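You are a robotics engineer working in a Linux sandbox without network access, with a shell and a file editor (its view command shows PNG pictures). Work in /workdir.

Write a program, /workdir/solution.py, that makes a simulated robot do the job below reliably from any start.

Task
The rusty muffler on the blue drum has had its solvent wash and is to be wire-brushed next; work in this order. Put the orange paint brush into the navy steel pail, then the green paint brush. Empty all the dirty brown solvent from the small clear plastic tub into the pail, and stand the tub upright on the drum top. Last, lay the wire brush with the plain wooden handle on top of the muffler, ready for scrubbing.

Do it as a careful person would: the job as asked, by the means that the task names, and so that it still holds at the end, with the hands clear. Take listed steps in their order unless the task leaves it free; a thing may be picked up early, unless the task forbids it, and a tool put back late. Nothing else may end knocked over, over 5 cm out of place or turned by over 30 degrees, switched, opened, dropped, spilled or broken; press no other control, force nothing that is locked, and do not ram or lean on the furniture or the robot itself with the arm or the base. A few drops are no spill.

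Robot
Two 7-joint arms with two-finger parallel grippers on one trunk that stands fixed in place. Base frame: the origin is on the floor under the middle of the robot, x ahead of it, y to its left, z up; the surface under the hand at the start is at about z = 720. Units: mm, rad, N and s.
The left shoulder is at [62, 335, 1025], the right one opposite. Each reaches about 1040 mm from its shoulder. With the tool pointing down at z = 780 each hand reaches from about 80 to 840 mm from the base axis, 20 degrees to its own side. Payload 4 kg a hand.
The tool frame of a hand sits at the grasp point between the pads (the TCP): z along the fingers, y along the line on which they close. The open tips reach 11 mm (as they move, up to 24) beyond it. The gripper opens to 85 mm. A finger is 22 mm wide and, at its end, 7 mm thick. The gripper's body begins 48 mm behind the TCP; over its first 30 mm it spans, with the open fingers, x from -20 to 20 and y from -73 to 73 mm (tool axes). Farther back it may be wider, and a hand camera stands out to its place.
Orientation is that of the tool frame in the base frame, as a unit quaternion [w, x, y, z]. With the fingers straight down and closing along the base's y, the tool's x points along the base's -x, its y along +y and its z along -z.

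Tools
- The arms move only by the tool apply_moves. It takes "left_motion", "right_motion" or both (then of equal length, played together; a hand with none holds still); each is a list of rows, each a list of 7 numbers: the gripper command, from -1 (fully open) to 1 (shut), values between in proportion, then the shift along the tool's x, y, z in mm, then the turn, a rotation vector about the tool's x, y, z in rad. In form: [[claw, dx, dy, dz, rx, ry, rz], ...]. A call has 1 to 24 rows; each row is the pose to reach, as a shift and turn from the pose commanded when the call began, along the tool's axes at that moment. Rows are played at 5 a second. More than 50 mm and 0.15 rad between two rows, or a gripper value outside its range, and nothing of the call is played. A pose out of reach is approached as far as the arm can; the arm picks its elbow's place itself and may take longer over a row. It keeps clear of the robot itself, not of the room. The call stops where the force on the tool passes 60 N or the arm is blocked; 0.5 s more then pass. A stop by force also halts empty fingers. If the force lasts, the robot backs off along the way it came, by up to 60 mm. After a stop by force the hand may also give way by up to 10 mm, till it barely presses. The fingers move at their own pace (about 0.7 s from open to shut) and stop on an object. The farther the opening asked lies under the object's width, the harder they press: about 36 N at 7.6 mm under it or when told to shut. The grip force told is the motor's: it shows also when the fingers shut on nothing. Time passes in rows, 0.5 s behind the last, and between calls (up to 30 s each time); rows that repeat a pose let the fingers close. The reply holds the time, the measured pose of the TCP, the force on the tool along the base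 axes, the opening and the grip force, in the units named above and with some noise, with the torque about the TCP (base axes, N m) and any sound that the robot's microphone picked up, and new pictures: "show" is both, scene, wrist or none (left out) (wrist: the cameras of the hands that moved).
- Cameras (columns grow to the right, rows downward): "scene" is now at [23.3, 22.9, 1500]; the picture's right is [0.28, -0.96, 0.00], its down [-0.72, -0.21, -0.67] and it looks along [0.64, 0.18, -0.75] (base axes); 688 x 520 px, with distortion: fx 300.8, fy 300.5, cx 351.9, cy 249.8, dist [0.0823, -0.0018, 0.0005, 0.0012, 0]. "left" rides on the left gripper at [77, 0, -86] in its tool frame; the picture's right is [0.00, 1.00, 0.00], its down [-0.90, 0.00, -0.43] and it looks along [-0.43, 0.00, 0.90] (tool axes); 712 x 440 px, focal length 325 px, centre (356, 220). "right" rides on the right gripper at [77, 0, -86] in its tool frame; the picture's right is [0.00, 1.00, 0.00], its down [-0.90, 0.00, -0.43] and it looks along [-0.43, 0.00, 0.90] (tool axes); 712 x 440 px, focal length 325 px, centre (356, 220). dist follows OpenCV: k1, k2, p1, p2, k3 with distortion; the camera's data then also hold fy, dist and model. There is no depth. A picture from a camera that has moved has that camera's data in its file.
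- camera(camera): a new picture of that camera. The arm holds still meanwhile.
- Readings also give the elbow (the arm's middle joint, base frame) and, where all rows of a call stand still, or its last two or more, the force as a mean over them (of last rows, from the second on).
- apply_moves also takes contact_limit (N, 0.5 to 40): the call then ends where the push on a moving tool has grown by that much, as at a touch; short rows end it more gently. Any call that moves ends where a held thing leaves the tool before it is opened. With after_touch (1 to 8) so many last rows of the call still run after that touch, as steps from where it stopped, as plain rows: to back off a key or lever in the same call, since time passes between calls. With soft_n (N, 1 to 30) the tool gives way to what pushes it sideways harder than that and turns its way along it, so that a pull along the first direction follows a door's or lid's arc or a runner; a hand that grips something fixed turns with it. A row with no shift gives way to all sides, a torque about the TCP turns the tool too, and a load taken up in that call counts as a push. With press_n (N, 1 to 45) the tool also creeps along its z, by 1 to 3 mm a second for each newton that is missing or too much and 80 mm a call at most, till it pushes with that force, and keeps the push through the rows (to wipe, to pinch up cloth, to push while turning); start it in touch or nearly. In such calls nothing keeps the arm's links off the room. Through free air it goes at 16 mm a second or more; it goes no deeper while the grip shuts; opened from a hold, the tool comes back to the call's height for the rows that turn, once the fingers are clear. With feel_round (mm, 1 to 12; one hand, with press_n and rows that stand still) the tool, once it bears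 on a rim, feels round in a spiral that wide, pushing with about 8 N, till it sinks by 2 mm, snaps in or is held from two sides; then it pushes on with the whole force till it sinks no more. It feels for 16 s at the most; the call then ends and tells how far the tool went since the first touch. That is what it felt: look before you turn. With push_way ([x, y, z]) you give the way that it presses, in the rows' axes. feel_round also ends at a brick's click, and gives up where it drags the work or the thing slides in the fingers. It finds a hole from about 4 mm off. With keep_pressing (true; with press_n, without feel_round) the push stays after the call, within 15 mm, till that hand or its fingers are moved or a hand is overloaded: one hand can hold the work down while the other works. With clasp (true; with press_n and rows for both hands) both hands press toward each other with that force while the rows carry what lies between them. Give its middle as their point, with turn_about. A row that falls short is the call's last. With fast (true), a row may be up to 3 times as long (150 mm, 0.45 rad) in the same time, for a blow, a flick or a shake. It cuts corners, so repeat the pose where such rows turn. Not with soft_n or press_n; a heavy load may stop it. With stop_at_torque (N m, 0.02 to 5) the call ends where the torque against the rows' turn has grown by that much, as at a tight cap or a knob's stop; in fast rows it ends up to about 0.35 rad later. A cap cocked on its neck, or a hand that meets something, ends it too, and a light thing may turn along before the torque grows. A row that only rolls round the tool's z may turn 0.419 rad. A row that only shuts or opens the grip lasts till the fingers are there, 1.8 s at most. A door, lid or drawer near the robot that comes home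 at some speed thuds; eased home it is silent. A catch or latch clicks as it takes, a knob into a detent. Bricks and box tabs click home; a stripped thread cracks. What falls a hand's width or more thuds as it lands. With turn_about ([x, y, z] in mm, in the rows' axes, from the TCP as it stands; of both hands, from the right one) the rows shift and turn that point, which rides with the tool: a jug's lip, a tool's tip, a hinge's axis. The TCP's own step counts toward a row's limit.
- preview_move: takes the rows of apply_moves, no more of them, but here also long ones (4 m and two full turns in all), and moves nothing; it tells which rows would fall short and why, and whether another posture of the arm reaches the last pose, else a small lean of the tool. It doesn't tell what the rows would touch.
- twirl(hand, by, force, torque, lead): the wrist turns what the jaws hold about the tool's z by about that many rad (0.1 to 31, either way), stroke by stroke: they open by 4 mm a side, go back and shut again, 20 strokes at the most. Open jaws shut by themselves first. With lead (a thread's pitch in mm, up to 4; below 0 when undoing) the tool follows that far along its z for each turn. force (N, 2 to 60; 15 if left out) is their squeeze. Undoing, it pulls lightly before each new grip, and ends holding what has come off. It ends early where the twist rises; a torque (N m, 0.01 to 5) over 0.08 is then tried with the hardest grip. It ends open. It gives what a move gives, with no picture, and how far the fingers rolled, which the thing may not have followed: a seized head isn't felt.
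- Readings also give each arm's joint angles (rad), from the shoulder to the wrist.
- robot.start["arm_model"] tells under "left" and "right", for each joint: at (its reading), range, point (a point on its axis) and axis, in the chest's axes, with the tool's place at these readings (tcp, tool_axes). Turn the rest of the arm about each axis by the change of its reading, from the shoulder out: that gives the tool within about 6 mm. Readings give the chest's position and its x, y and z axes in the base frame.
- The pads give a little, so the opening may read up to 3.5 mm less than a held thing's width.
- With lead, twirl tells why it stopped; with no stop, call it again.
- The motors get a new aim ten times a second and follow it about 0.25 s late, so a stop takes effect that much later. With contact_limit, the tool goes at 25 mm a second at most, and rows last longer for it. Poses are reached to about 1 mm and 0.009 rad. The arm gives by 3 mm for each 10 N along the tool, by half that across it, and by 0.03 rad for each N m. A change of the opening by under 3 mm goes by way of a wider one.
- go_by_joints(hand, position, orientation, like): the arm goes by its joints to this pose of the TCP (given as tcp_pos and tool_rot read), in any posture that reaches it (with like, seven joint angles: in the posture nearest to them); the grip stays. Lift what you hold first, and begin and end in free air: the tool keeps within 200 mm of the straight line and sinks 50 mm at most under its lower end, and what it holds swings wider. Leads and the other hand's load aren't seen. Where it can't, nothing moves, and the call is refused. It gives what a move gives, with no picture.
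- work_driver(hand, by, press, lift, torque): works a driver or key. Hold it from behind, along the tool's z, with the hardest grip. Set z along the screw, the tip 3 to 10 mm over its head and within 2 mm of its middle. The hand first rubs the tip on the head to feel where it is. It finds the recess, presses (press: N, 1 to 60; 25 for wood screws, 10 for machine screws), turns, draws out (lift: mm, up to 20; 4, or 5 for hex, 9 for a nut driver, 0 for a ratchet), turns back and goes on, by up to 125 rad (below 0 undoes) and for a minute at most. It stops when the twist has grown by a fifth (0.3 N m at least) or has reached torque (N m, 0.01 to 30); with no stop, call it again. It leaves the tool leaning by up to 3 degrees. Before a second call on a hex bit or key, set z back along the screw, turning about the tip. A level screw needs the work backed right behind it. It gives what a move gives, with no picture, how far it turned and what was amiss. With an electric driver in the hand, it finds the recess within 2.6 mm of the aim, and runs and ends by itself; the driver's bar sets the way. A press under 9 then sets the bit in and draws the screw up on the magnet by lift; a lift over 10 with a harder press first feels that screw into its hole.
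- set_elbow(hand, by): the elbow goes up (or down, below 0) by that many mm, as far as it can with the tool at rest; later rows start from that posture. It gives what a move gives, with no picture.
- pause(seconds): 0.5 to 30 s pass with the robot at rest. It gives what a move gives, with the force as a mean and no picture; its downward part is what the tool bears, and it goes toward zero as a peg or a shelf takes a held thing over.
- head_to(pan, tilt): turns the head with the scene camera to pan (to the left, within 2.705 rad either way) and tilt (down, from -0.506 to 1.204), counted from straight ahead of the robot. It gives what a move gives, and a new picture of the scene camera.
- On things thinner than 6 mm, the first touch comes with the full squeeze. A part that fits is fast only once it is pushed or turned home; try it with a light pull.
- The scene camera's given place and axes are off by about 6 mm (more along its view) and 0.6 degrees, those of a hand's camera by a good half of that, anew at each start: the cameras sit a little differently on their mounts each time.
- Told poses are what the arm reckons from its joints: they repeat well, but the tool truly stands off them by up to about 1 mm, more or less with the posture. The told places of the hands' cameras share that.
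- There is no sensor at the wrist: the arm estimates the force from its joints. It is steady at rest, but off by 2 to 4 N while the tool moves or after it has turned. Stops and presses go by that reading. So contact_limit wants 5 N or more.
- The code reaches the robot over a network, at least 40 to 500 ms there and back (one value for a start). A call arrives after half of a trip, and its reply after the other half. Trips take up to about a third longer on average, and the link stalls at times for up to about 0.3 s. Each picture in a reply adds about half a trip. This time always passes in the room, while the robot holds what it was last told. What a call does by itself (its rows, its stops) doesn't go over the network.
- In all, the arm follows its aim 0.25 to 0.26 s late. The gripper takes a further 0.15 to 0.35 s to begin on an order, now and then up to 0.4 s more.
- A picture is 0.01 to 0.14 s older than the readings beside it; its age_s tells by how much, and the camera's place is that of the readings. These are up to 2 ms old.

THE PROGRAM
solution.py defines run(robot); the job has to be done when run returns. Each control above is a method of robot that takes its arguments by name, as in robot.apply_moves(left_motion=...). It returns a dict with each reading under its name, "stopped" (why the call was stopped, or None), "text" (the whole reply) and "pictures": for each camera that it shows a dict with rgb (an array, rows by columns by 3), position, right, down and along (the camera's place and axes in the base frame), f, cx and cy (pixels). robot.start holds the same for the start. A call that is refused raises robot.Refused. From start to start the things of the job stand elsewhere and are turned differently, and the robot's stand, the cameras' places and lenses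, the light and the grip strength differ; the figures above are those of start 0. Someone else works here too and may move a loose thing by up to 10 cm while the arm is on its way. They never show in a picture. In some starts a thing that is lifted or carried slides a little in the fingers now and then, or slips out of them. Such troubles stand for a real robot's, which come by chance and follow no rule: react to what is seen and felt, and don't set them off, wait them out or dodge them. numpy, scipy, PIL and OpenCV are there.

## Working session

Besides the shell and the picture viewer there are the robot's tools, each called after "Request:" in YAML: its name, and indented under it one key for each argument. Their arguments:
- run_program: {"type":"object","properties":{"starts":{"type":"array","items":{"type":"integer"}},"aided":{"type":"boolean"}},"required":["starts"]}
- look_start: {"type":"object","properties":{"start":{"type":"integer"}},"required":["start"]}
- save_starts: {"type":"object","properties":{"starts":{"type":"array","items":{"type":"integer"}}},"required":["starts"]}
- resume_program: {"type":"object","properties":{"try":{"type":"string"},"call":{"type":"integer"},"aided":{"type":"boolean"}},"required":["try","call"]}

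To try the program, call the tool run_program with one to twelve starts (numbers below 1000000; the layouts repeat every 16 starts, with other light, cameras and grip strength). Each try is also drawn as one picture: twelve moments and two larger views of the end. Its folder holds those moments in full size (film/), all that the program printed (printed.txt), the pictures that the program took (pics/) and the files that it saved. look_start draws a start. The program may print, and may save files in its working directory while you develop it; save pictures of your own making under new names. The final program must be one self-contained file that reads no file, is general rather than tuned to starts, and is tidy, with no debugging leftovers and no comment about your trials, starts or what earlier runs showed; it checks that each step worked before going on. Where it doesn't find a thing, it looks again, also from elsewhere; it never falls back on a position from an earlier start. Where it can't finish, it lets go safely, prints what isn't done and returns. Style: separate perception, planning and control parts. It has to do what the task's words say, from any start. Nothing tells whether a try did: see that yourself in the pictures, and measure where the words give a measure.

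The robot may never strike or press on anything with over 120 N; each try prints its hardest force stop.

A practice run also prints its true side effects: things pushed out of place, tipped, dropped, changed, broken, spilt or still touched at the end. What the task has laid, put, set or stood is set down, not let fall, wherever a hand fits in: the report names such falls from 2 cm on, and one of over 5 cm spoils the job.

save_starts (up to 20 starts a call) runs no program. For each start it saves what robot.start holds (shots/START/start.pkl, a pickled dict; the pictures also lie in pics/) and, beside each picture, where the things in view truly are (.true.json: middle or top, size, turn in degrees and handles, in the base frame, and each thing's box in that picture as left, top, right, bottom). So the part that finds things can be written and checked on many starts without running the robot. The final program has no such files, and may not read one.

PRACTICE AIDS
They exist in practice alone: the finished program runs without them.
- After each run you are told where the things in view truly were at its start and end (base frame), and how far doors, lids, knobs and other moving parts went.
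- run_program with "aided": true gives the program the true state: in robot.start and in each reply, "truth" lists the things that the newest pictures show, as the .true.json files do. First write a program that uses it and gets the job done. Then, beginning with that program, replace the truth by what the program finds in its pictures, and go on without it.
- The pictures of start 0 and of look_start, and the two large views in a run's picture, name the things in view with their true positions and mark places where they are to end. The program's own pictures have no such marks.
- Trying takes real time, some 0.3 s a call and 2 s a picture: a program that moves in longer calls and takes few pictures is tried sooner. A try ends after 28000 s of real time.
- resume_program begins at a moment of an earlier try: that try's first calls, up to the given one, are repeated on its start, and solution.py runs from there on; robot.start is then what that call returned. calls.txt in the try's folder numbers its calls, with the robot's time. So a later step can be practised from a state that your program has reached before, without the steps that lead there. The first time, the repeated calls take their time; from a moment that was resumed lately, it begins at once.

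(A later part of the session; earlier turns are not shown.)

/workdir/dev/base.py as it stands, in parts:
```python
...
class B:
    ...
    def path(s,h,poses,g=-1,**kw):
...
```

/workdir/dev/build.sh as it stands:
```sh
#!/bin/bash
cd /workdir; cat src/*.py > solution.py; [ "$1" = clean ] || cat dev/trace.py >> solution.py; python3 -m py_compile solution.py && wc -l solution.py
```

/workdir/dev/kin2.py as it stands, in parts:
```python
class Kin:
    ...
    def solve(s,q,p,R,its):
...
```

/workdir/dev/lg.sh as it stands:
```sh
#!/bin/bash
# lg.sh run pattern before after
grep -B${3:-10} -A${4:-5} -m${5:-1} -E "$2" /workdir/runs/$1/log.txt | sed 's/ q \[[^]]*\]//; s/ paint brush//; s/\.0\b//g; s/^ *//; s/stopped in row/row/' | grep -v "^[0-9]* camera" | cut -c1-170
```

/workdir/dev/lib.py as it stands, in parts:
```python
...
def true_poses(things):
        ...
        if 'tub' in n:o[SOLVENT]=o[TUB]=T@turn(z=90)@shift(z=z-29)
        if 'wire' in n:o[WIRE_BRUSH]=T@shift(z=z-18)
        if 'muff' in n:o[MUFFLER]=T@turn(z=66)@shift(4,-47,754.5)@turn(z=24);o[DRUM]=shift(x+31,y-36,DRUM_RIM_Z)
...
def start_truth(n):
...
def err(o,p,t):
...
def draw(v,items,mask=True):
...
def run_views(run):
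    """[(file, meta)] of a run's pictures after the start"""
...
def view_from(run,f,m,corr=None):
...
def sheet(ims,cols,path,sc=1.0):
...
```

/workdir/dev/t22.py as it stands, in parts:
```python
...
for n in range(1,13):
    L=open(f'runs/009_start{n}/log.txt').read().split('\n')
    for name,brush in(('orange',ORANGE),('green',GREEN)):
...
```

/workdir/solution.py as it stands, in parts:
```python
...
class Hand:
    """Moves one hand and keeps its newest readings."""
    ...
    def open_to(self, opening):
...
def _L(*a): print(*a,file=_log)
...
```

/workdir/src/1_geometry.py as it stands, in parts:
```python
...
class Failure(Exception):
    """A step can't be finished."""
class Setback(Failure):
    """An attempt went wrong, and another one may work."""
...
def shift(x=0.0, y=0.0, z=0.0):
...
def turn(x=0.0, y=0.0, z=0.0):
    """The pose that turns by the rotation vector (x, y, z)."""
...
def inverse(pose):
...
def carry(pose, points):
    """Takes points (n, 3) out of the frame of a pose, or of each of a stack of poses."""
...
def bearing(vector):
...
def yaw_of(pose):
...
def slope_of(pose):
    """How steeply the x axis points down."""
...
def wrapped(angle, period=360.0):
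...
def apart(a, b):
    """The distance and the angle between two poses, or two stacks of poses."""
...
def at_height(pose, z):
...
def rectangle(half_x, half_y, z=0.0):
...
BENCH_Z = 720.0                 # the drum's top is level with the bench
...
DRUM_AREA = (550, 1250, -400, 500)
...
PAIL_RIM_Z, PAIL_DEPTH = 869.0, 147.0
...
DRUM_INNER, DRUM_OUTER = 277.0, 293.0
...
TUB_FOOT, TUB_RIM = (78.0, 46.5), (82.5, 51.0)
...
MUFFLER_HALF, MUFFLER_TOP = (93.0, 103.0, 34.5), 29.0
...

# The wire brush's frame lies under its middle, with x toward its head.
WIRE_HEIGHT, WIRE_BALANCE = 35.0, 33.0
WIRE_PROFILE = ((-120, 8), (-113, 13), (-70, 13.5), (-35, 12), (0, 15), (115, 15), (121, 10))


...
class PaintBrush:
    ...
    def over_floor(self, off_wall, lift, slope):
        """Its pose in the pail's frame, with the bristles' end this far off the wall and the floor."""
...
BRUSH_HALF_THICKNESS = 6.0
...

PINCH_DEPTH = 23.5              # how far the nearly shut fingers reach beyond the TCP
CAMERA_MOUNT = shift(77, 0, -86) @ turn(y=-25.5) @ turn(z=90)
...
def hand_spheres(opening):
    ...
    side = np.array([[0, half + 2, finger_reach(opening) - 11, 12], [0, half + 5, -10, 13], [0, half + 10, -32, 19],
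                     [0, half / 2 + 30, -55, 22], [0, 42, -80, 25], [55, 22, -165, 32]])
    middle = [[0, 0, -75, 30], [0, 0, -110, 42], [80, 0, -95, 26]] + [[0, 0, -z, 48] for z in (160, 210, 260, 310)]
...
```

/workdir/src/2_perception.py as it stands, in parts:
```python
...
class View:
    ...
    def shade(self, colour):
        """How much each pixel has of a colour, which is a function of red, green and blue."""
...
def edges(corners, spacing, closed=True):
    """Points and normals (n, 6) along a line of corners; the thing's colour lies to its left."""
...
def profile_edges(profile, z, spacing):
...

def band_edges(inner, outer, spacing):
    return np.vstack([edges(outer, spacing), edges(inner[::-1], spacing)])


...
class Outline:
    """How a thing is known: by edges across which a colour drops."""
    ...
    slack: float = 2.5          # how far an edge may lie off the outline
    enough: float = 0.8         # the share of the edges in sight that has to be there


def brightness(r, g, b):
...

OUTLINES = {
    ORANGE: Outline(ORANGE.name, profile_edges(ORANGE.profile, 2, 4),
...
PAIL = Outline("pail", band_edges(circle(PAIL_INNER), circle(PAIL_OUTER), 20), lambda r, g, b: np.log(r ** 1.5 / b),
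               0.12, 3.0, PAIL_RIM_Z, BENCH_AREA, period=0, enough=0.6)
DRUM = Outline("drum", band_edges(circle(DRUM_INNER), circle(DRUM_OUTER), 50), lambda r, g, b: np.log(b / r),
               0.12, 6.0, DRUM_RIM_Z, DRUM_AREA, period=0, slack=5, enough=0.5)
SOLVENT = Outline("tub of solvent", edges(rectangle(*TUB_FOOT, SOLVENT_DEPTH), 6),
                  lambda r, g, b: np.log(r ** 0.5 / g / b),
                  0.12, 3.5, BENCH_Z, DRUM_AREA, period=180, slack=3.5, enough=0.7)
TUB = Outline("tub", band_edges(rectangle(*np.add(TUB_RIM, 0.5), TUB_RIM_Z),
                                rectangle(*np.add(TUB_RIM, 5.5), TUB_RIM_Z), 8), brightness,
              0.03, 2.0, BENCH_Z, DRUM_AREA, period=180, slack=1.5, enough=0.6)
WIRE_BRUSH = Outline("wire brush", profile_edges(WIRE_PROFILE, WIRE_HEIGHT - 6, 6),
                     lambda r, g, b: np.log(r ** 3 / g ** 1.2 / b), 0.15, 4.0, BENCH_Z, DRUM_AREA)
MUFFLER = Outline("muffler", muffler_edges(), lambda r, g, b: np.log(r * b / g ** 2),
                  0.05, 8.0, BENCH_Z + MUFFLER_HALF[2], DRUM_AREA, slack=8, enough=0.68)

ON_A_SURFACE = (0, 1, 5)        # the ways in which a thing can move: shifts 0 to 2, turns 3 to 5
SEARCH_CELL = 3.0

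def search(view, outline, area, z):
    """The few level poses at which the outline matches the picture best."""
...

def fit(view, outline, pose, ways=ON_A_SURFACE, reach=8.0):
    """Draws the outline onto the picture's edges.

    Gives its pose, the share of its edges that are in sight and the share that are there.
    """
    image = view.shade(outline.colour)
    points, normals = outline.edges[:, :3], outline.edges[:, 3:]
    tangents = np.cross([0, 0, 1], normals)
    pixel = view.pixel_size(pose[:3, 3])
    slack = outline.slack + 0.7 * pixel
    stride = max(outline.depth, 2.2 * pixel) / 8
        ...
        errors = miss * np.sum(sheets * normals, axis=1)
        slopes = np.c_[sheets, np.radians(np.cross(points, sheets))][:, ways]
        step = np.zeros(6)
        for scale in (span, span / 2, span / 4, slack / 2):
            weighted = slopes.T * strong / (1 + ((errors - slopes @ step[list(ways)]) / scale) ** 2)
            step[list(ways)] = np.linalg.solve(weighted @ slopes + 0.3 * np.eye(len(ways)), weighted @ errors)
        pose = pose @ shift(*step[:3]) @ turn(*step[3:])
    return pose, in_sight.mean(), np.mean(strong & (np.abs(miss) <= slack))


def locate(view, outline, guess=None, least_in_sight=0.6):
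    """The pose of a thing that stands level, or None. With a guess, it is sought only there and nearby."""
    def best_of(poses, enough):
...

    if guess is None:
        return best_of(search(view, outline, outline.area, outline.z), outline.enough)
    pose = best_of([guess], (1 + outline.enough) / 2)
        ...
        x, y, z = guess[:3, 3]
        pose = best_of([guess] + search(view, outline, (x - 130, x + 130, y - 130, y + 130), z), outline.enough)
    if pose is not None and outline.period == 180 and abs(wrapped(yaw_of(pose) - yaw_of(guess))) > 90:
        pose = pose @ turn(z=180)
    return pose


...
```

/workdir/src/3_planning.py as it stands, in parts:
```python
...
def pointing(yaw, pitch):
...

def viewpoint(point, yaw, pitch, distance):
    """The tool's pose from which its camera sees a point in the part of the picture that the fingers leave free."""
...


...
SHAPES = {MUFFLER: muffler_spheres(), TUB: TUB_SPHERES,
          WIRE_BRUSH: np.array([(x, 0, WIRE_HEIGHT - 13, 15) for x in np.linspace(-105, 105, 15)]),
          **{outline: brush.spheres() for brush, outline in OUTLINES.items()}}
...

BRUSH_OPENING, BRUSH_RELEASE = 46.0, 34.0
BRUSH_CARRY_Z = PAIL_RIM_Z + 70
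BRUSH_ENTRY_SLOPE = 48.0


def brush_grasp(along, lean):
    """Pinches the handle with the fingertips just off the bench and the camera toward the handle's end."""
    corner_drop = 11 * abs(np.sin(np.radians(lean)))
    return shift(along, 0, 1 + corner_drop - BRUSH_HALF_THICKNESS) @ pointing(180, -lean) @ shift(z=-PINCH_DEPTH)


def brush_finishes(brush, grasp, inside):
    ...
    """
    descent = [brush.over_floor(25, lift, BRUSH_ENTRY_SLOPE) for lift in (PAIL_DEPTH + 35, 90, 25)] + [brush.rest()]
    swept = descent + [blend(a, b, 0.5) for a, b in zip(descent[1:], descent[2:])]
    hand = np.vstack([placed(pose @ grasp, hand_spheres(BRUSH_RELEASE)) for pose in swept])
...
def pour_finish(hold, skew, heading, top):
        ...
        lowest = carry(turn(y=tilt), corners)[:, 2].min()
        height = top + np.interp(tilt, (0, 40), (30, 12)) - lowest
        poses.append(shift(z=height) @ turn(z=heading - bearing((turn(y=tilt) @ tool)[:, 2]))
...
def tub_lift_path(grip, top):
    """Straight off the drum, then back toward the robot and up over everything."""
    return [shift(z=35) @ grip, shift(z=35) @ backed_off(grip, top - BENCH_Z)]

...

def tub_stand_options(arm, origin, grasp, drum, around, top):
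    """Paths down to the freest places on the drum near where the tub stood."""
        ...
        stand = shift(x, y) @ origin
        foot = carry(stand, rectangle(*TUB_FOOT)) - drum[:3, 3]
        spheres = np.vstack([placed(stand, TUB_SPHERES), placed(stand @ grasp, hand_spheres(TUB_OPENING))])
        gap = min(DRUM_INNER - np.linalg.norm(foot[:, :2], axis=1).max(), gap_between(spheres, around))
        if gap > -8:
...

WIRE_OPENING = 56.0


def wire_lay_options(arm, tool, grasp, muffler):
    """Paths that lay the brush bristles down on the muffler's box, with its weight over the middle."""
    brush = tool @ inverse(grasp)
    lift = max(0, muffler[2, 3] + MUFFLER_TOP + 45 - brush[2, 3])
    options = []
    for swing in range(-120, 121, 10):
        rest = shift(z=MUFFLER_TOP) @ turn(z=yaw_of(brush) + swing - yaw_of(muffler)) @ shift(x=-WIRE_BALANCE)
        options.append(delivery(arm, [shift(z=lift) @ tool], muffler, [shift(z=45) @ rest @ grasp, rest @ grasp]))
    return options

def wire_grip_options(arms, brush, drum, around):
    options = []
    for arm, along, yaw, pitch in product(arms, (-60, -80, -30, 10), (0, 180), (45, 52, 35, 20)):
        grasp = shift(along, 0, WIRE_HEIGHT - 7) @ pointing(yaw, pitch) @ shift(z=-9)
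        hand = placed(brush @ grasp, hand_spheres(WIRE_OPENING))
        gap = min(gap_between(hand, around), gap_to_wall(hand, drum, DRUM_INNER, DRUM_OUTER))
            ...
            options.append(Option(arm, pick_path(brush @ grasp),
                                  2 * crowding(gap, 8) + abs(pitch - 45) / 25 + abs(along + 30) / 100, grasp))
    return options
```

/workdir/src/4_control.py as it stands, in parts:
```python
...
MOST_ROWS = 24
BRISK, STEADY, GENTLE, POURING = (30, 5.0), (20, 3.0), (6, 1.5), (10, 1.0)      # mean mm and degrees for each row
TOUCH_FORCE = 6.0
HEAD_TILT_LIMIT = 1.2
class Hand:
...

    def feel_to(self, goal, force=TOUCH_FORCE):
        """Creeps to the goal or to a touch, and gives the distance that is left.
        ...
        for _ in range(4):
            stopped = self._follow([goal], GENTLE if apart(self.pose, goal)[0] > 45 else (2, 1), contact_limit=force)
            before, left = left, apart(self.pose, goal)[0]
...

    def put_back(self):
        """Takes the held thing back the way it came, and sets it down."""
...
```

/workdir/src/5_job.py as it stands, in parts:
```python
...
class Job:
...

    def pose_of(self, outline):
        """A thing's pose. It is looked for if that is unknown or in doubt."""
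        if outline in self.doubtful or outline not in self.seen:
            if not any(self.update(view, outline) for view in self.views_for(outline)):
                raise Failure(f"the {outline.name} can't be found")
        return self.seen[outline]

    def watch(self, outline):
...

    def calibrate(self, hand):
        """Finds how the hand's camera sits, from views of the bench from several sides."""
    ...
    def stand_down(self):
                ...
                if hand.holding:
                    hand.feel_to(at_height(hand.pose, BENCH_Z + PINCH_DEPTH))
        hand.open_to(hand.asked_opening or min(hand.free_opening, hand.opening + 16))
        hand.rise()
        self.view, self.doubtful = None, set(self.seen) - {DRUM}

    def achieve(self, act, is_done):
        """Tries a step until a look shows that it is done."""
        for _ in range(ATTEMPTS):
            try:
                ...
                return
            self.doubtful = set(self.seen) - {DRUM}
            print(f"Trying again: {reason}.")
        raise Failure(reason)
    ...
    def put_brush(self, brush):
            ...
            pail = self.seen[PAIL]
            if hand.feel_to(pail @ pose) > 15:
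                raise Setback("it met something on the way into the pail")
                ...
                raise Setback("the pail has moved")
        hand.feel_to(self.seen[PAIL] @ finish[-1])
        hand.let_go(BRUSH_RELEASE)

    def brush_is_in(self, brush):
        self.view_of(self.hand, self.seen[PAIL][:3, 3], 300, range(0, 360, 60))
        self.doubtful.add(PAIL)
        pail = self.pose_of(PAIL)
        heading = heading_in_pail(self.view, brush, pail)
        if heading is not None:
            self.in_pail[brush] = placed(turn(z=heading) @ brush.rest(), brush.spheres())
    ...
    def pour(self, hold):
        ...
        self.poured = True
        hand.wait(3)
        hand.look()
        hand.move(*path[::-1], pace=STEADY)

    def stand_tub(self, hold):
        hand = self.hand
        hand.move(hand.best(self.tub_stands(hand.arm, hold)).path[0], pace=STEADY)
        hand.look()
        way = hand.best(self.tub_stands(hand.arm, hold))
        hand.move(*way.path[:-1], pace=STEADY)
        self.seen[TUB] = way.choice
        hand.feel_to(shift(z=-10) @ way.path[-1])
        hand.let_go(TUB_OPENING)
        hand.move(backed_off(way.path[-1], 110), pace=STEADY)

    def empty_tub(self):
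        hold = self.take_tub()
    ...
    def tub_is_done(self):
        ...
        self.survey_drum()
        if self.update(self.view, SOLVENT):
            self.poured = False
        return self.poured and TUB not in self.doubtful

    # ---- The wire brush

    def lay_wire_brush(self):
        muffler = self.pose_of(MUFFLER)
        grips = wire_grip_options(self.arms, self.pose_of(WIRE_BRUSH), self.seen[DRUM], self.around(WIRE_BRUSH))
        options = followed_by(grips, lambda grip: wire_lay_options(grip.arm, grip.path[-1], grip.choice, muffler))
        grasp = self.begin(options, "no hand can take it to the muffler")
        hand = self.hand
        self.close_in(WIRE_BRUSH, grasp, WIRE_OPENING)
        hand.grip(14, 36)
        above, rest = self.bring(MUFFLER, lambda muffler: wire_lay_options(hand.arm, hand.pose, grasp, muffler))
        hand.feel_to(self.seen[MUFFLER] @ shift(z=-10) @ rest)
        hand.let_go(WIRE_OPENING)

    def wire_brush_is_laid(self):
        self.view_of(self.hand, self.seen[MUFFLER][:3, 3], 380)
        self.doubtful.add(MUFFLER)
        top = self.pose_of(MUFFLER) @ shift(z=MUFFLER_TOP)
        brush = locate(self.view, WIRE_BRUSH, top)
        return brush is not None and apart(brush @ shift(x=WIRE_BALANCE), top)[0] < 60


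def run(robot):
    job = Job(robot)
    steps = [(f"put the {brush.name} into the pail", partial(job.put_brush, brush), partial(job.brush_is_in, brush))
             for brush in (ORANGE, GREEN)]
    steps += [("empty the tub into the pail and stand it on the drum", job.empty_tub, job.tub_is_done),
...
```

```bash
cd /workdir && cp -r src /tmp/src_009 && python3 - <<'E'
import re
def sub(f,*pairs):
    s=open(f).read()
    for a,b in zip(pairs[::2],pairs[1::2]):
        assert s.count(a)==1,(f,a,s.count(a))
        s=s.replace(a,b)
    open(f,'w').write(s)
open('dev/ed.py','w').write('''def sub(f,*pairs):
    import glob
    f=glob.glob(f'/workdir/src/{f}*')[0] if len(f)==1 else f
    s=open(f).read()
    for a,b in zip(pairs[::2],pairs[1::2]):
        assert s.count(a)==1,(f,a,s.count(a))
        s=s.replace(a,b)
    open(f,'w').write(s)
''')
sub('src/1_geometry.py',
'''# The wire brush's frame lies under its middle, with x toward its head.
WIRE_HEIGHT, WIRE_BALANCE = 35.0, 33.0
WIRE_PROFILE = ((-120, 8), (-113, 13), (-70, 13.5), (-35, 12), (0, 15), (115, 15), (121, 10))
''','''# The wire brush's frame lies in the middle of its wood, with x toward its head. A profile is (x, half width).
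WIRE_BALANCE = 33.0
WIRE_TOP_PROFILE = ((-120, 8), (-113, 13), (-70, 13.5), (-35, 12), (0, 15), (115, 15), (121, 10))
WIRE_SIDE_PROFILE = ((-120, 6), (-113, 7), (115, 7), (121, 6))
''',
'[0, half / 2 + 30, -55, 22], [0, 42, -80, 25]','[0, half / 2 + 30, -57, 28], [0, 42, -80, 33]')
sub('src/2_perception.py',
'''def band_edges(''','''def stick_edges(profile):
    """The edges of a long, plain thing. They lie closer at its ends, which alone tell where it lies lengthwise."""
    ends = [edges([(x, -np.sign(x) * width, 0), (x, np.sign(x) * width, 0)], 3, closed=False)
            for x, width in (profile[0], profile[-1])]
    return np.vstack([profile_edges(profile, 0, 6), *ends])


def band_edges(''',
'''    enough: float = 0.8         # the share of the edges in sight that has to be there
''','''    enough: float = 0.8         # the share of the edges in sight that has to be there
    flank: float = 0.0          # the height of its sides, which show from aslant
''',
'''OUTLINES = {''','''def pale_wood(r, g, b):
    return np.log(r * g / b ** 1.3)


OUTLINES = {''',
'''WIRE_BRUSH = Outline("wire brush", profile_edges(WIRE_PROFILE, WIRE_HEIGHT - 6, 6),
                     lambda r, g, b: np.log(r ** 3 / g ** 1.2 / b), 0.15, 4.0, BENCH_Z, DRUM_AREA)
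''','''WIRE_BRUSH = Outline("wire brush", stick_edges(WIRE_TOP_PROFILE), pale_wood,
                     0.18, 4.0, BENCH_Z + 28, DRUM_AREA, enough=0.72, flank=9)
WIRE_BRUSH_ON_SIDE = Outline("toppled wire brush", stick_edges(WIRE_SIDE_PROFILE), pale_wood,
                             0.18, 4.0, BENCH_Z + 15, DRUM_AREA, period=180, enough=0.72, flank=16)
''',
'''    image = view.shade(outline.colour)
    points, normals = outline.edges[:, :3], outline.edges[:, 3:]
    tangents''','''    image = view.shade(outline.colour)
    points, normals = outline.edges[:, :3], outline.edges[:, 3:]
    facing_away = np.sum((points - carry(inverse(pose), view.pose[None, :3, 3])) * normals, axis=1)
    points = points + np.outer(np.sign(facing_away), [0, 0, outline.flank / 2])
    tangents''',
'''def fit(view, outline, pose, ways=ON_A_SURFACE, reach=8.0):
    """Draws the outline onto the picture's edges.
''','''def fit(view, outline, pose, reach=8.0):
    """Shifts and turns the outline in its plane, onto the picture's edges.
''',
'''        slopes = np.c_[sheets, np.radians(np.cross(points, sheets))][:, ways]
        step = np.zeros(6)
        for scale in (span, span / 2, span / 4, slack / 2):
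            weighted = slopes.T * strong / (1 + ((errors - slopes @ step[list(ways)]) / scale) ** 2)
            step[list(ways)] = np.linalg.solve(weighted @ slopes + 0.3 * np.eye(len(ways)), weighted @ errors)
        pose = pose @ shift(*step[:3]) @ turn(*step[3:])
''','''        slopes = np.c_[sheets[:, :2], np.radians(np.cross(points, sheets)[:, 2])]
        step = np.zeros(3)
        for scale in (span, span / 2, span / 4, slack / 2):
            weighted = slopes.T * strong / (1 + ((errors - slopes @ step) / scale) ** 2)
            step = np.linalg.solve(weighted @ slopes + 0.3 * np.eye(3), weighted @ errors)
        pose = pose @ shift(*step[:2]) @ turn(z=step[2])
''',
'''ON_A_SURFACE = (0, 1, 5)        # the ways in which a thing can move: shifts 0 to 2, turns 3 to 5
''','',
'''    """The pose of a thing that stands level, or None. With a guess, it is sought only there and nearby."""''',
'''    """The pose of a thing that stands level, or None. With a guess, it is sought near that, at its height and slope."""''',
'''    if guess is None:
        return best_of(search''','''    def like_guess(pose):
        flipped = outline.period == 180 and abs(wrapped(yaw_of(pose) - yaw_of(guess))) > 90
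        return pose @ turn(z=180 * flipped) @ turn(y=slope_of(guess))

    if guess is None:
        return best_of(search''',
'''        pose = best_of([guess] + search(view, outline, (x - 130, x + 130, y - 130, y + 130), z), outline.enough)
    if pose is not None and outline.period == 180 and abs(wrapped(yaw_of(pose) - yaw_of(guess))) > 90:
        pose = pose @ turn(z=180)
    return pose
''','''        nearby = search(view, outline, (x - 130, x + 130, y - 130, y + 130), z)
        pose = best_of([guess, *map(like_guess, nearby)], outline.enough)
    return pose


def triangulated(views, poses):
    """The pose of a long thing with its true height and slope, from where it seems to lie in two views."""
    eyes = np.array([view.pose[:3, 3] for view in views])
    sheets = np.array([np.cross(pose[:3, 0], pose[:3, 3] - eye) for pose, eye in zip(poses, eyes)])
    along, middle = poses[0][:3, 0], poses[0][:3, 3]
    middle, ahead = (np.linalg.solve([*sheets, along], [*np.sum(sheets * eyes, axis=1), along @ middle + step])
                     for step in (0, 1))
    axis = (ahead - middle) / np.linalg.norm(ahead - middle)
    return shift(*middle) @ turn(z=bearing(axis)) @ turn(y=-np.degrees(np.arcsin(axis[2])))
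''')
sub('src/3_planning.py',
'''def viewpoint(''','''def fingertips(yaw, pitch):
    """The tool pointing so, with the tips of its nearly shut fingers standing on the origin."""
    corner_drop = FINGER_HALF_WIDTH * abs(np.sin(np.radians(pitch)))
    return shift(z=corner_drop) @ pointing(yaw, pitch) @ shift(z=-PINCH_DEPTH)


def viewpoint(''',
'(x, 0, WIRE_HEIGHT - 13, 15)','(x, 0, -6, 15)',
'BRUSH_OPENING, BRUSH_RELEASE = 46.0, 34.0','BRUSH_OPENING, BRUSH_RELEASE = 40.0, 34.0',
'BRUSH_ENTRY_SLOPE = 48.0\n','BRUSH_DESCENT = ((22, PAIL_DEPTH + 35, 42), (16, 90, 40), (11, 25, 32))      # off the wall, off the floor, least slope\n',
'''    corner_drop = 11 * abs(np.sin(np.radians(lean)))
    return shift(along, 0, 1 + corner_drop - BRUSH_HALF_THICKNESS) @ pointing(180, -lean) @ shift(z=-PINCH_DEPTH)
''','''    return shift(along, 0, 1 - BRUSH_HALF_THICKNESS) @ fingertips(180, -lean)
''',
'''    descent = [brush.over_floor(25, lift, BRUSH_ENTRY_SLOPE) for lift in (PAIL_DEPTH + 35, 90, 25)] + [brush.rest()]
''','''    descent = [brush.over_floor(off_wall, lift, max(slope, slope_of(brush.rest()) + 4))
               for off_wall, lift, slope in BRUSH_DESCENT] + [brush.rest()]
''',
'np.interp(tilt, (0, 40), (30, 12))','np.interp(tilt, (0, 40), (40, 24))',
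'''    return [shift(z=35) @ grip, shift(z=35) @ backed_off(grip, top - BENCH_Z)]''',
'''    return [shift(z=45) @ grip, shift(z=45) @ backed_off(grip, top - BENCH_Z)]''',
'''def wire_lay_options(arm, tool, grasp, muffler):
    """Paths that lay the brush bristles down on the muffler's box, with its weight over the middle."""
    brush = tool @ inverse(grasp)
    lift = max(0, muffler[2, 3] + MUFFLER_TOP + 45 - brush[2, 3])
    options = []
    for swing in range(-120, 121, 10):
        rest = shift(z=MUFFLER_TOP) @ turn(z=yaw_of(brush) + swing - yaw_of(muffler)) @ shift(x=-WIRE_BALANCE)
''','''def on_muffler(outline):
    """Where the wire brush's point of balance is to lie, in the muffler's frame."""
    return shift(z=MUFFLER_TOP + outline.z - BENCH_Z)


def wire_lay_options(arm, outline, tool, grasp, muffler):
    """Paths that lay the brush level on the muffler's box."""
    brush = tool @ inverse(grasp)
    lift = max(0, (muffler @ on_muffler(outline))[2, 3] + 45 - brush[2, 3])
    options = []
    for swing in range(-120, 121, 10):
        rest = on_muffler(outline) @ turn(z=yaw_of(brush) + swing - yaw_of(muffler)) @ shift(x=-WIRE_BALANCE)
''',
'''WIRE_OPENING = 56.0
''','''WIRE_OPENING = 52.0
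WIRE_GRIP_PLACES = {WIRE_BRUSH: (42, 25, -20, -50, -70), WIRE_BRUSH_ON_SIDE: (-15, -45, -70)}
''',
'''def wire_grip_options(arms, brush, drum, around):
    options = []
    for arm, along, yaw, pitch in product(arms, (-60, -80, -30, 10), (0, 180), (45, 52, 35, 20)):
        grasp = shift(along, 0, WIRE_HEIGHT - 7) @ pointing(yaw, pitch) @ shift(z=-9)
''','''def wire_grip_options(arms, outline, brush, drum, around):
    """Grips on the wood, the nearer to the point of balance the better."""
    options = []
    for arm, along, yaw, pitch in product(arms, WIRE_GRIP_PLACES[outline], (0, 180), (45, 52, 35, 20)):
        room_below = (brush @ shift(x=along))[2, 3] - BENCH_Z - 3
        grasp = shift(along, 0, -np.clip(room_below, 10, 18)) @ fingertips(yaw, pitch)
''',
'''                                  2 * crowding(gap, 8) + abs(pitch - 45) / 25 + abs(along + 30) / 100, grasp))''',
'''                                  2 * crowding(gap, 8) + abs(pitch - 45) / 25 + abs(along - 42) / 60, grasp))''')
sub('src/1_geometry.py','PINCH_DEPTH = 23.5 ','FINGER_HALF_WIDTH = 11.0\nPINCH_DEPTH = 23.5 ')
sub('src/4_control.py',
'''BRISK, STEADY, GENTLE, POURING = (30, 5.0), (20, 3.0), (6, 1.5), (10, 1.0)      # mean mm and degrees for each row
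''','''# A pace is the mean mm and degrees for each row.
BRISK, STEADY, GENTLE, CREEPING, POURING = (30, 5.0), (20, 3.0), (6, 1.5), (2, 1.0), (10, 1.4)
''',
'''def feel_to(self, goal, force=TOUCH_FORCE):''','def feel_to(self, goal, pace=CREEPING):',
'''GENTLE if apart(self.pose, goal)[0] > 45 else (2, 1), contact_limit=force)''','pace, contact_limit=TOUCH_FORCE)')
sub('src/5_job.py',
'''    def pose_of(self, outline):
        """A thing's pose. It is looked for if that is unknown or in doubt."""
        if outline in self.doubtful or outline not in self.seen:
            if not any(self.update(view, outline) for view in self.views_for(outline)):
                raise Failure(f"the {outline.name} can't be found")
        return self.seen[outline]
''','''    def find(self, *outlines):
        """Looks for a thing that has one of these outlines, and gives that outline."""
        for view in self.views_for(outlines[0]):
            for outline in outlines:
                if self.update(view, outline):
                    return outline
        raise Failure(f"the {outlines[0].name} can't be found")

    def pose_of(self, outline):
        """A thing's pose. It is looked for if that is unknown or in doubt."""
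        if outline in self.doubtful or outline not in self.seen:
            self.find(outline)
        return self.seen[outline]

    def measure(self, outline):
        """The pose of a long thing that may lie askew, from a look straight down and one from nearer the robot."""
        guess = self.seen[outline]
        views = [self.view_of(self.hand, guess[:3, 3], 330)]
        across = guess[:2, 1] * -np.sign(guess[:2, 1] @ guess[:2, 3])
        self.hand.move(shift(*110 * across) @ self.hand.pose)
        views.append(self.hand.look())
        poses = [locate(view, outline, guess) for view in views]
        if any(pose is None for pose in poses):
            raise Setback(f"the {outline.name} isn't where it was")
        pose = triangulated(views, poses)
        if not (-8 < pose[2, 3] - outline.z < 90 and abs(slope_of(pose)) < 30):
            raise Setback(f"the two looks at the {outline.name} disagree")
        self.seen[outline] = pose
        return pose
''',
'''                    hand.feel_to(at_height(hand.pose, BENCH_Z + PINCH_DEPTH))''',
'''                    hand.feel_to(at_height(hand.pose, BENCH_Z + PINCH_DEPTH), GENTLE)''',
'''        hand.rise()
        self.view, self.doubtful = None, set(self.seen) - {DRUM}
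''','''        hand.rise()
        self.doubt_all()

    def doubt_all(self):
        self.view, self.doubtful = None, set(self.seen) - {DRUM}
''',
'''            self.doubtful = set(self.seen) - {DRUM}
            print''','''            self.doubt_all()
            print''',
'if hand.feel_to(pail @ pose) > 15:','if hand.feel_to(pail @ pose, GENTLE) > 15:',
'''        hand.feel_to(self.seen[PAIL] @ finish[-1])
''','''        if hand.feel_to(self.seen[PAIL] @ finish[-1]) > 25:
            raise Setback("it doesn't get down to the pail's floor")
''',
'''        hand.wait(3)
        hand.look()
        hand.move(*path[::-1], pace=STEADY)
''','''        hand.wait(2.4)
        hand.move(*path[::-1])
''',
'''        hand.move(hand.best(self.tub_stands(hand.arm, hold)).path[0], pace=STEADY)
        hand.look()
        way = hand.best(self.tub_stands(hand.arm, hold))
        hand.move(*way.path[:-1], pace=STEADY)
        self.seen[TUB] = way.choice
        hand.feel_to(shift(z=-10) @ way.path[-1])
        hand.let_go(TUB_OPENING)
        hand.move(backed_off(way.path[-1], 110), pace=STEADY)
''','''        way = hand.best(self.tub_stands(hand.arm, hold))
        away, above, down = way.path
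        hand.move(away)
        hand.move(above, pace=STEADY)
        self.seen[TUB] = way.choice
        hand.set_down(down, TUB_OPENING)
        hand.move(backed_off(down, 110), pace=STEADY)
''',
'''        if self.update(self.view, SOLVENT):
            self.poured = False
        return self.poured and TUB not in self.doubtful
''','''        self.poured = not self.update(self.view, SOLVENT)
        return self.poured and room_on_drum(self.pose_of(TUB), self.seen[DRUM]) > -8
''')
s=open('src/5_job.py').read()
a=s.index('    def lay_wire_brush'); b=s.index('\n\ndef run')
s=s[:a]+'''    def lay_wire_brush(self):
        muffler = self.pose_of(MUFFLER)
        outline = self.find(WIRE_BRUSH, WIRE_BRUSH_ON_SIDE)
        grips = wire_grip_options(self.arms, outline, self.measure(outline), self.seen[DRUM], self.around(WIRE_BRUSH))
        options = followed_by(grips, lambda grip: wire_lay_options(grip.arm, outline, grip.path[-1], grip.choice,
                                                                   muffler))
        grasp = self.begin(options, "no hand can take it to the muffler")
        hand = self.hand
        self.close_in(outline, grasp, WIRE_OPENING)
        self.seen[WIRE_BRUSH] = self.seen[WIRE_BRUSH_ON_SIDE] = self.seen[outline]
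        hand.grip(8, 38)
        _, rest = self.bring(MUFFLER, lambda muffler: wire_lay_options(hand.arm, outline, hand.pose, grasp, muffler))
        hand.set_down(self.seen[MUFFLER] @ rest, WIRE_OPENING)

    def wire_brush_is_laid(self):
        self.view_of(self.hand, self.seen[MUFFLER][:3, 3], 380)
        self.find(MUFFLER)
        for outline in (WIRE_BRUSH, WIRE_BRUSH_ON_SIDE):
            aim = self.seen[MUFFLER] @ on_muffler(outline)
            brush = locate(self.view, outline, aim)
            if brush is not None and apart(brush, aim)[0] < 75:
                return True
        return False
'''+s[b:]
s=s.replace('''        self.doubtful.add(PAIL)
        pail = self.pose_of(PAIL)
        heading = heading_in_pail(self.view, brush, pail)
''','''        self.find(PAIL)
        heading = heading_in_pail(self.view, brush, self.seen[PAIL])
''')
open('src/5_job.py','w').write(s)
sub('src/3_planning.py','''def tub_stand_options(''','''def room_on_drum(tub, drum):
    """The gap between the tub's foot and the drum's rim."""
    foot = carry(tub, rectangle(*TUB_FOOT)) - drum[:3, 3]
    return DRUM_INNER - np.linalg.norm(foot[:, :2], axis=1).max()


def tub_stand_options(''',
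'''        foot = carry(stand, rectangle(*TUB_FOOT)) - drum[:3, 3]
''','',
'min(DRUM_INNER - np.linalg.norm(foot[:, :2], axis=1).max(), gap','min(room_on_drum(stand, drum), gap')
sub('src/4_control.py','''    def put_back(self):''','''    def set_down(self, pose, opening):
        """Lowers the held thing to this pose and on till it bears, and lets go of it there."""
        if self.feel_to(shift(z=-15) @ pose) < 2:
            raise Setback("nothing bears it there")
        self.let_go(opening)

    def put_back(self):''')
sub('dev/lib.py',"o[WIRE_BRUSH]=T@shift(z=z-18)","o[WIRE_BRUSH]=T@shift(z=z+10)")
E
dev/build.sh; cat > dev/t24.py <<'E'
from lib import *
cv2.setNumThreads(1)
for n in range(1,13):
    run=f'009_start{n}'; T=start_truth(n); out=[]
    for f,m in run_views(run):
        w=m['where']
        if 'lay_wire_brush' in w and 'bring' in w: break
        if n==5 and 'wire_brush_is_laid' in w: break
        if m['cam']!='right' or 'calibrate' in w or 'stand_tub' in w: continue
        v=view_from(run,f,m); p,i,t=fit(v,WIRE_BRUSH,T[WIRE_BRUSH])
        if i>0.55: out.append(f"{w[-2][:5]} {err(WIRE_BRUSH,locate(v,WIRE_BRUSH,T[WIRE_BRUSH],.2),T[WIRE_BRUSH])}{t/i:.2f}".replace('view_','v').replace('close','c'))
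    print(n,' '.join(out))
run='009_start5'; V=[];P=[]
for f,m in run_views(run)[-7:]:
    v=view_from(run,f,m); p=locate(v,WIRE_BRUSH_ON_SIDE,start_truth(5)[WIRE_BRUSH]); V.append(v);P.append(p)
    print(f[-13:],locate(v,WIRE_BRUSH,start_truth(5)[WIRE_BRUSH]) is not None,None if p is None else (p[:3,3],round(yaw_of(p)),np.round(fit(v,WIRE_BRUSH_ON_SIDE,p)[1:],2).tolist()))
for a,b in combinations(range(7),2):
    if P[a] is not None and P[b] is not None: p=triangulated([V[a],V[b]],[P[a],P[b]]); print(a,b,p[:3,3],round(yaw_of(p)),round(slope_of(p),1))
E
python3 dev/t24.py
```

```text
1465 solution.py
1 v (1.4,-0.1,0.5)0.95 v (1.9,-0.1,0.4)0.96 c (4.1,0.3,0.6)0.90 c (4.4,0.1,0.7)0.88 c (5.6,0.3,0.7)0.97
2 v (2.4,-3.4,0.6)1.00 v (2.3,-3.1,0.7)1.00 c (3.8,-1.8,0.5)0.93 c (4.1,-1.2,0.5)0.90 c (4.2,-1.0,0.4)0.98
3 v (1.3,-1.8,0.4)1.00 v (0.4,-1.2,0.7)0.92 v (1.1,-1.1,0.4)0.99 c (2.9,-1.2,0.6)0.90 c (2.8,-1.7,0.8)0.89 c (5.7,-1.2,0.7)0.97
4 v (-0.1,0.4,0.6)0.98 v (0.2,0.1,0.6)1.00 c (2.5,1.1,0.6)0.91 c (3.1,0.9,0.7)0.89 c (5.5,1.2,0.7)0.97
5 v (-1.0,0.1,0.7)0.98 v (-0.7,-0.3,0.8)0.96 c (2.4,0.2,0.5)0.89 c (2.6,0.5,0.4)0.90 c (4.3,0.2,0.6)0.97
6 v (0.9,-3.4,0.5)1.00 v (0.5,-3.0,0.5)1.00 c (2.3,-2.4,0.3)0.86 c (2.4,-2.2,0.4)0.89 v (-1.4,-2.5,-0.0)1.00 v (0.3,-2.5,0.4)1.00 c (2.4,-2.5,0.3)0.88 c (2.3,-2.0,0.4)0.90 v (-1.4,-2.7,-0.0)1.00 v (0.8,-2.3,0.3)1.00 c (2.4,-2.4,0.4)0.88 c (2.6,-2.3,0.4)0.89 c (2.9,-1.9,0.3)0.97
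7 v (-0.1,-1.4,0.7)0.98 v (0.2,-0.6,0.6)0.96 v (0.0,-1.4,0.7)0.99 c (2.2,-1.0,0.6)0.91 c (2.6,-1.2,0.7)0.90 c (2.8,-1.4,0.7)0.98
8 v (0.7,-1.4,0.9)0.96 v (0.8,-1.2,0.8)1.00 c (3.3,-0.8,0.6)0.89 c (3.6,-0.6,0.6)0.88 c (4.0,-0.5,0.7)0.97
9 v (0.7,-1.4,0.7)0.99 v (0.5,-1.5,0.8)0.99 c (2.6,-0.4,0.5)0.86 c (3.2,-0.4,0.6)0.87 v (-0.8,-1.2,0.2)0.99 c (3.4,-0.4,0.5)0.89 c (2.9,-0.6,0.6)0.87 c (5.0,-0.7,0.7)0.97
10 v (-1.1,-1.6,0.5)1.00 v (1.9,-2.4,0.5)0.87 <gene (-5.5,-4.4,0.4)0.94 v (-3.1,-4.1,0.7)0.90 v (-0.8,-1.6,0.4)1.00 v (-1.1,-1.9,0.8)1.00 c (1.9,-1.1,0.5)0.90 c (2.0,-1.2,0.7)0.87 c (4.0,-1.3,0.9)0.98
11 v (-0.9,-0.6,0.7)0.98 v (-0.9,-0.3,0.8)1.00 c (1.3,-0.5,0.7)0.88 c (1.4,-0.7,0.7)0.87 c (4.3,-0.8,1.0)0.97
12 v (-1.7,-3.0,0.1)0.99 v (0.7,-1.7,0.7)0.98 v (1.0,-1.9,0.9)0.96 c (3.1,-0.6,0.5)0.85 c (3.7,-0.3,0.5)0.87 c (6.1,-0.4,0.7)0.95
164_right.png False None
168_right.png False (array([ 764.2, -139.9,  748. ]), 47, [1.0, 0.95])
171_right.png False (array([ 765.7, -138.1,  748. ]), 47, [1.0, 0.92])
175_right.png False (array([ 771.9, -132.3,  748. ]), 47, [0.85, 0.8])
/180_left.png False None
185_right.png False (array([ 779. , -128.7,  748. ]), 48, [0.8, 0.63])
189_right.png False (array([ 792.2, -109.4,  748. ]), 46, [0.7, 0.57])
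1 2 [ 764.  -139.7  750.6] 46 14.8
1 3 [ 766.5 -142.1  711.6] 46 11.3
1 5 [ 763.3 -139.1  760.4] 47 3.0
1 6 [ 763.7 -139.5  754.5] 47 8.0
2 3 [ 761.4 -134.1  834.3] 45 22.2
2 5 [ 765.1 -137.6  759.6] 47 3.8
2 6 [ 765.4 -137.8  755.2] 47 6.3
3 5 [ 771.4 -131.8  757.5] 47 3.4
3 6 [ 771.2 -131.7  759.6] 47 7.5
5 6 [ 776.3 -126.3  757.4] 46 4.4
```

```bash
cd /workdir && sed -i 's/shift(\*110 \* across)/shift(*150 * across)/' src/5_job.py && cat > dev/only_wire.py <<'E'

# ---- practice: wire brush only, with one drop
_ach=Job.achieve
def _ach2(s,act,done):
    if getattr(act,'__name__','')=='lay_wire_brush':
        s.survey_drum(); s.seen[TUB]=s.seen[SOLVENT]; _ach(s,act,done)
Job.achieve=_ach2
_grip=Hand.grip
def _grip2(s,*a):
    _grip(s,*a)
    if not _S.get('dropped'):
        _S['dropped']=1
        rng=np.random.default_rng(int(abs(s.pose[1,3])*10))
        roll=rng.choice([-35,35,-25,25]); up=rng.uniform(20,35); back=rng.uniform(-5,12)
        d=s.pose[:3,2]*[1,1,0]; d/=np.linalg.norm(d); p=s.pose[:3,3]
        _L('DROP',roll,up,back)
        s.move(shift(z=up)@s.pose,pace=GENTLE)
        s.move(shift(*(p-back*d+[0,0,up]))@turn(*d*roll)@shift(*-s.pose[:3,3])@s.pose,pace=STEADY)
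        s.open_to(80.0)
        raise Setback('dropped on purpose')
Hand.grip=_grip2
E
dev/build.sh; cat dev/only_wire.py >> solution.py
```

```text
1465 solution.py
```

Request:
run_program:
  starts: [0,1,2,3,5,6]
  aided: true

```text
start 0: the program ran to its end; ended at 181 s after 85 calls; force stops 0; side effects: none; picture: runs/010_start0/film.png
truly, at the start (base frame, mm): orange paint brush middle [550.0, -14.0, 726.0], turned -90.0 degrees; navy steel pail middle [411.0, 376.0, 795.0], turned -142.0 degrees; green paint brush middle [414.0, -25.0, 726.0], turned -126.0 degrees; clear plastic tub middle [926.0, -115.0, 749.0], turned -89.0 degrees; wooden wire brush middle [757.0, -110.0, 738.0], turned 62.0 degrees; rusty muffler middle [919.0, 136.0, 767.0], turned -66.0 degrees
truly, at the end (base frame, mm): orange paint brush middle [550.0, -14.0, 726.0], turned -90.0 degrees; navy steel pail middle [411.0, 376.0, 795.0], turned -142.0 degrees; green paint brush middle [414.0, -25.0, 726.0], turned -126.0 degrees; clear plastic tub middle [926.0, -115.0, 749.0], turned -89.0 degrees; wooden wire brush middle [907.0, 74.0, 804.0], turned 45.0 degrees; rusty muffler middle [919.0, 136.0, 767.0], turned -66.0 degrees; dirty old bolt middle [908.0, 338.0, 727.0], turned -70.0 degrees; dirty old bolt middle [938.0, 367.0, 727.0], turned -8.0 degrees
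Trying again: dropped on purpose.
Done.

start 1: the program ran to its end; ended at 156 s after 103 calls; force stops 0; side effects: none; picture: runs/010_start1/film.png
truly, at the start (base frame, mm): orange paint brush middle [473.0, -37.0, 726.0], turned -82.0 degrees; navy steel pail middle [347.0, 379.0, 795.0], turned 13.0 degrees; green paint brush middle [400.0, -22.0, 726.0], turned -90.0 degrees; clear plastic tub middle [876.0, -115.0, 749.0], turned -89.0 degrees; wooden wire brush middle [707.0, -110.0, 738.0], turned 62.0 degrees; rusty muffler middle [869.0, 136.0, 767.0], turned -66.0 degrees
truly, at the end (base frame, mm): orange paint brush middle [473.0, -37.0, 726.0], turned -82.0 degrees; navy steel pail middle [347.0, 379.0, 795.0], turned 13.0 degrees; green paint brush middle [400.0, -22.0, 726.0], turned -90.0 degrees; clear plastic tub middle [876.0, -115.0, 749.0], turned -89.0 degrees; wooden wire brush middle [707.0, -110.0, 738.0], turned 62.0 degrees; rusty muffler middle [869.0, 136.0, 767.0], turned -66.0 degrees; dirty old bolt middle [858.0, 338.0, 727.0], turned -70.0 degrees
Trying again: the wire brush isn't where it was.
Trying again: the wire brush isn't where it was.
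Trying again: the wire brush isn't where it was.
Trying again: the wire brush isn't where it was.
Trying again: the wire brush isn't where it was.
Trying again: the wire brush isn't where it was.
Stopped: the wire brush isn't where it was. Not done: lay the wire brush on the muffler.

start 2: the program ran to its end; ended at 200 s after 115 calls; force stops 0; side effects: none; picture: runs/010_start2/film.png
truly, at the start (base frame, mm): orange paint brush middle [507.0, -112.0, 726.0], turned 107.0 degrees; navy steel pail middle [372.0, 306.0, 795.0], turned 171.0 degrees; green paint brush middle [340.0, -88.0, 726.0], turned -81.0 degrees; clear plastic tub middle [876.0, -165.0, 749.0], turned -89.0 degrees; wooden wire brush middle [707.0, -160.0, 738.0], turned 62.0 degrees; rusty muffler middle [869.0, 86.0, 767.0], turned -66.0 degrees
truly, at the end (base frame, mm): orange paint brush middle [507.0, -112.0, 726.0], turned 107.0 degrees; navy steel pail middle [372.0, 306.0, 795.0], turned 171.0 degrees; green paint brush middle [340.0, -88.0, 726.0], turned -81.0 degrees; clear plastic tub middle [876.0, -165.0, 749.0], turned -89.0 degrees; wooden wire brush middle [707.0, -160.0, 738.0], turned 62.0 degrees; rusty muffler middle [869.0, 86.0, 767.0], turned -66.0 degrees; dirty old bolt middle [858.0, 288.0, 727.0], turned -70.0 degrees
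Trying again: the wire brush isn't where it was.
Trying again: the wire brush isn't where it was.
Trying again: the wire brush isn't where it was.
Trying again: the wire brush isn't where it was.
Trying again: the wire brush isn't where it was.
Trying again: the wire brush isn't where it was.
Stopped: the wire brush isn't where it was. Not done: lay the wire brush on the muffler.

start 3: the program ran to its end; ended at 237 s after 132 calls; force stops 0; side effects: none; picture: runs/010_start3/film.png
truly, at the start (base frame, mm): orange paint brush middle [500.0, 36.0, 726.0], turned -90.0 degrees; navy steel pail middle [412.0, 428.0, 795.0], turned 163.0 degrees; green paint brush middle [348.0, -10.0, 726.0], turned -137.0 degrees; clear plastic tub middle [876.0, -65.0, 749.0], turned -89.0 degrees; wooden wire brush middle [707.0, -60.0, 738.0], turned 62.0 degrees; rusty muffler middle [869.0, 186.0, 767.0], turned -66.0 degrees
truly, at the end (base frame, mm): orange paint brush middle [500.0, 36.0, 726.0], turned -90.0 degrees; navy steel pail middle [412.0, 428.0, 795.0], turned 163.0 degrees; green paint brush middle [348.0, -10.0, 726.0], turned -137.0 degrees; clear plastic tub middle [876.0, -65.0, 749.0], turned -89.0 degrees; wooden wire brush middle [690.0, -46.0, 738.0], turned 61.0 degrees; rusty muffler middle [869.0, 186.0, 767.0], turned -66.0 degrees; dirty old bolt middle [858.0, 388.0, 727.0], turned -70.0 degrees
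Trying again: dropped on purpose.
Trying again: the wire brush isn't where it was.
Trying again: the wire brush isn't where it was.
Trying again: the wire brush isn't where it was.
Trying again: the wire brush isn't where it was.
Trying again: the wire brush isn't where it was.
Stopped: the wire brush isn't where it was. Not done: lay the wire brush on the muffler.

start 5: the program ran to its end; ended at 180 s after 83 calls; force stops 0; side effects: none; picture: runs/010_start5/film.png
truly, at the start (base frame, mm): orange paint brush middle [517.0, -15.0, 726.0], turned -107.0 degrees; navy steel pail middle [466.0, 328.0, 795.0], turned -33.0 degrees; green paint brush middle [416.0, -83.0, 726.0], turned -99.0 degrees; clear plastic tub middle [926.0, -115.0, 749.0], turned -89.0 degrees; wooden wire brush middle [757.0, -110.0, 738.0], turned 62.0 degrees; rusty muffler middle [919.0, 136.0, 767.0], turned -66.0 degrees
truly, at the end (base frame, mm): orange paint brush middle [517.0, -15.0, 726.0], turned -107.0 degrees; navy steel pail middle [466.0, 328.0, 795.0], turned -33.0 degrees; green paint brush middle [416.0, -83.0, 726.0], turned -99.0 degrees; clear plastic tub middle [926.0, -115.0, 749.0], turned -89.0 degrees; wooden wire brush middle [897.0, 74.0, 804.0], turned 36.0 degrees; rusty muffler middle [919.0, 136.0, 767.0], turned -66.0 degrees; dirty old bolt middle [908.0, 338.0, 727.0], turned -70.0 degrees; dirty old bolt middle [938.0, 367.0, 727.0], turned -8.0 degrees
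Trying again: dropped on purpose.
Done.

start 6: the program ran to its end; ended at 256 s after 147 calls; force stops 0; side effects: none; picture: runs/010_start6/film.png
truly, at the start (base frame, mm): orange paint brush middle [550.0, 67.0, 726.0], turned 78.0 degrees; navy steel pail middle [435.0, 330.0, 795.0], turned -118.0 degrees; green paint brush middle [453.0, -78.0, 726.0], turned -86.0 degrees; clear plastic tub middle [926.0, -115.0, 749.0], turned -89.0 degrees; wooden wire brush middle [757.0, -110.0, 738.0], turned 62.0 degrees; rusty muffler middle [919.0, 136.0, 767.0], turned -66.0 degrees
truly, at the end (base frame, mm): orange paint brush middle [550.0, 67.0, 726.0], turned 78.0 degrees; navy steel pail middle [435.0, 330.0, 795.0], turned -118.0 degrees; green paint brush middle [453.0, -78.0, 726.0], turned -86.0 degrees; clear plastic tub middle [926.0, -115.0, 749.0], turned -89.0 degrees; wooden wire brush middle [752.0, -92.0, 742.0], turned 44.0 degrees; rusty muffler middle [919.0, 136.0, 767.0], turned -66.0 degrees; dirty old bolt middle [908.0, 338.0, 727.0], turned -70.0 degrees; dirty old bolt middle [938.0, 367.0, 727.0], turned -8.0 degrees
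Trying again: dropped on purpose.
Trying again: it slipped out of the fingers.
Trying again: the wire brush isn't where it was.
Trying again: the wire brush isn't where it was.
Trying again: the wire brush isn't where it was.
Trying again: the wire brush isn't where it was.
Stopped: the wire brush isn't where it was. Not done: lay the wire brush on the muffler.
```

```bash
cd /workdir && dev/lg.sh 010_start1 "isn't" 8 0; echo; dev/lg.sh 010_start6 "slipped" 3 0;  dev/lg.sh 010_start6 "isn't" 8 0; cat > /tmp/a.py <<'E'
import sys; sys.path.insert(0,'/workdir/dev')
from lib import *
ims=[]
for run,sl in (('010_start1',slice(0,2)),('010_start6',slice(-2,None))):
    for f,m in [(f,m) for f,m in run_views(run) if 'measure' in m['where']][sl]: ims.append(draw(view_from(run,f,m),[]))
sheet(ims,2,'/tmp/m.png',.8)
E
python3 /tmp/a.py
```

```text
> cheapest 99 right cost 0.00+0.01 end [648.4 -97.7 974.9 yaw -10.7 slope -15] 0.0s
21 61.2 R J [648.4, -97.1, 1030.4] op 85.1 f [4.6, 2.2, -0.1] 
22 62.2 R M2 [648.4, -98.7, 974.4] op 85.1 f [3.3, 0.4, 1.3] 
24 64.1 R M6 [514.7, -28.6, 974.5] op 85.1 f [2.9, 0.9, 0.3] 
> locate wire brush [708.1 -108.6 748 yaw 62.6 slope -0] 1.00/1.00 0.0s
> locate wire brush None 0.26/0.26 0.1s
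!! SETBACK the wire brush isn't where it was

> cheapest 25 right cost 0.00+0.43 end [913.5 85.8 816.6 yaw 27.3 slope -52] 0.0s
72 150.6 R M17 [785.3, -56, 862.8] op 0 f [-2.3, 2, -0.1] STOP row 9 (right hand): the held thing left the tool; the commanded pose is now the
T wooden wire brush [752, -92, 742] 44 46 [719, 765] 
!! SETBACK it slipped out of the fingers
> cheapest 90 right cost 0.00+0.01 end [701.5 -116.8 978.5 yaw 18.8 slope -15] 0.0s
87 177.7 R J [702, -116.9, 1030.9] op 85.1 f [-2.6, -0.5, -1.2] 
88 178.9 R M2 [701.6, -116.6, 978.3] op 85.1 f [-1.1, -0.1, -1.5] 
90 181 R M5 [596.6, -8.6, 977.6] op 85.1 f [-1.1, -0.9, -2] 
> locate wire brush [760.4 -96.4 751.6 yaw 44.1 slope 0.2] 0.85/1.00 0.1s
> locate wire brush None 0.36/0.74 0.1s
!! SETBACK the wire brush isn't where it was
```

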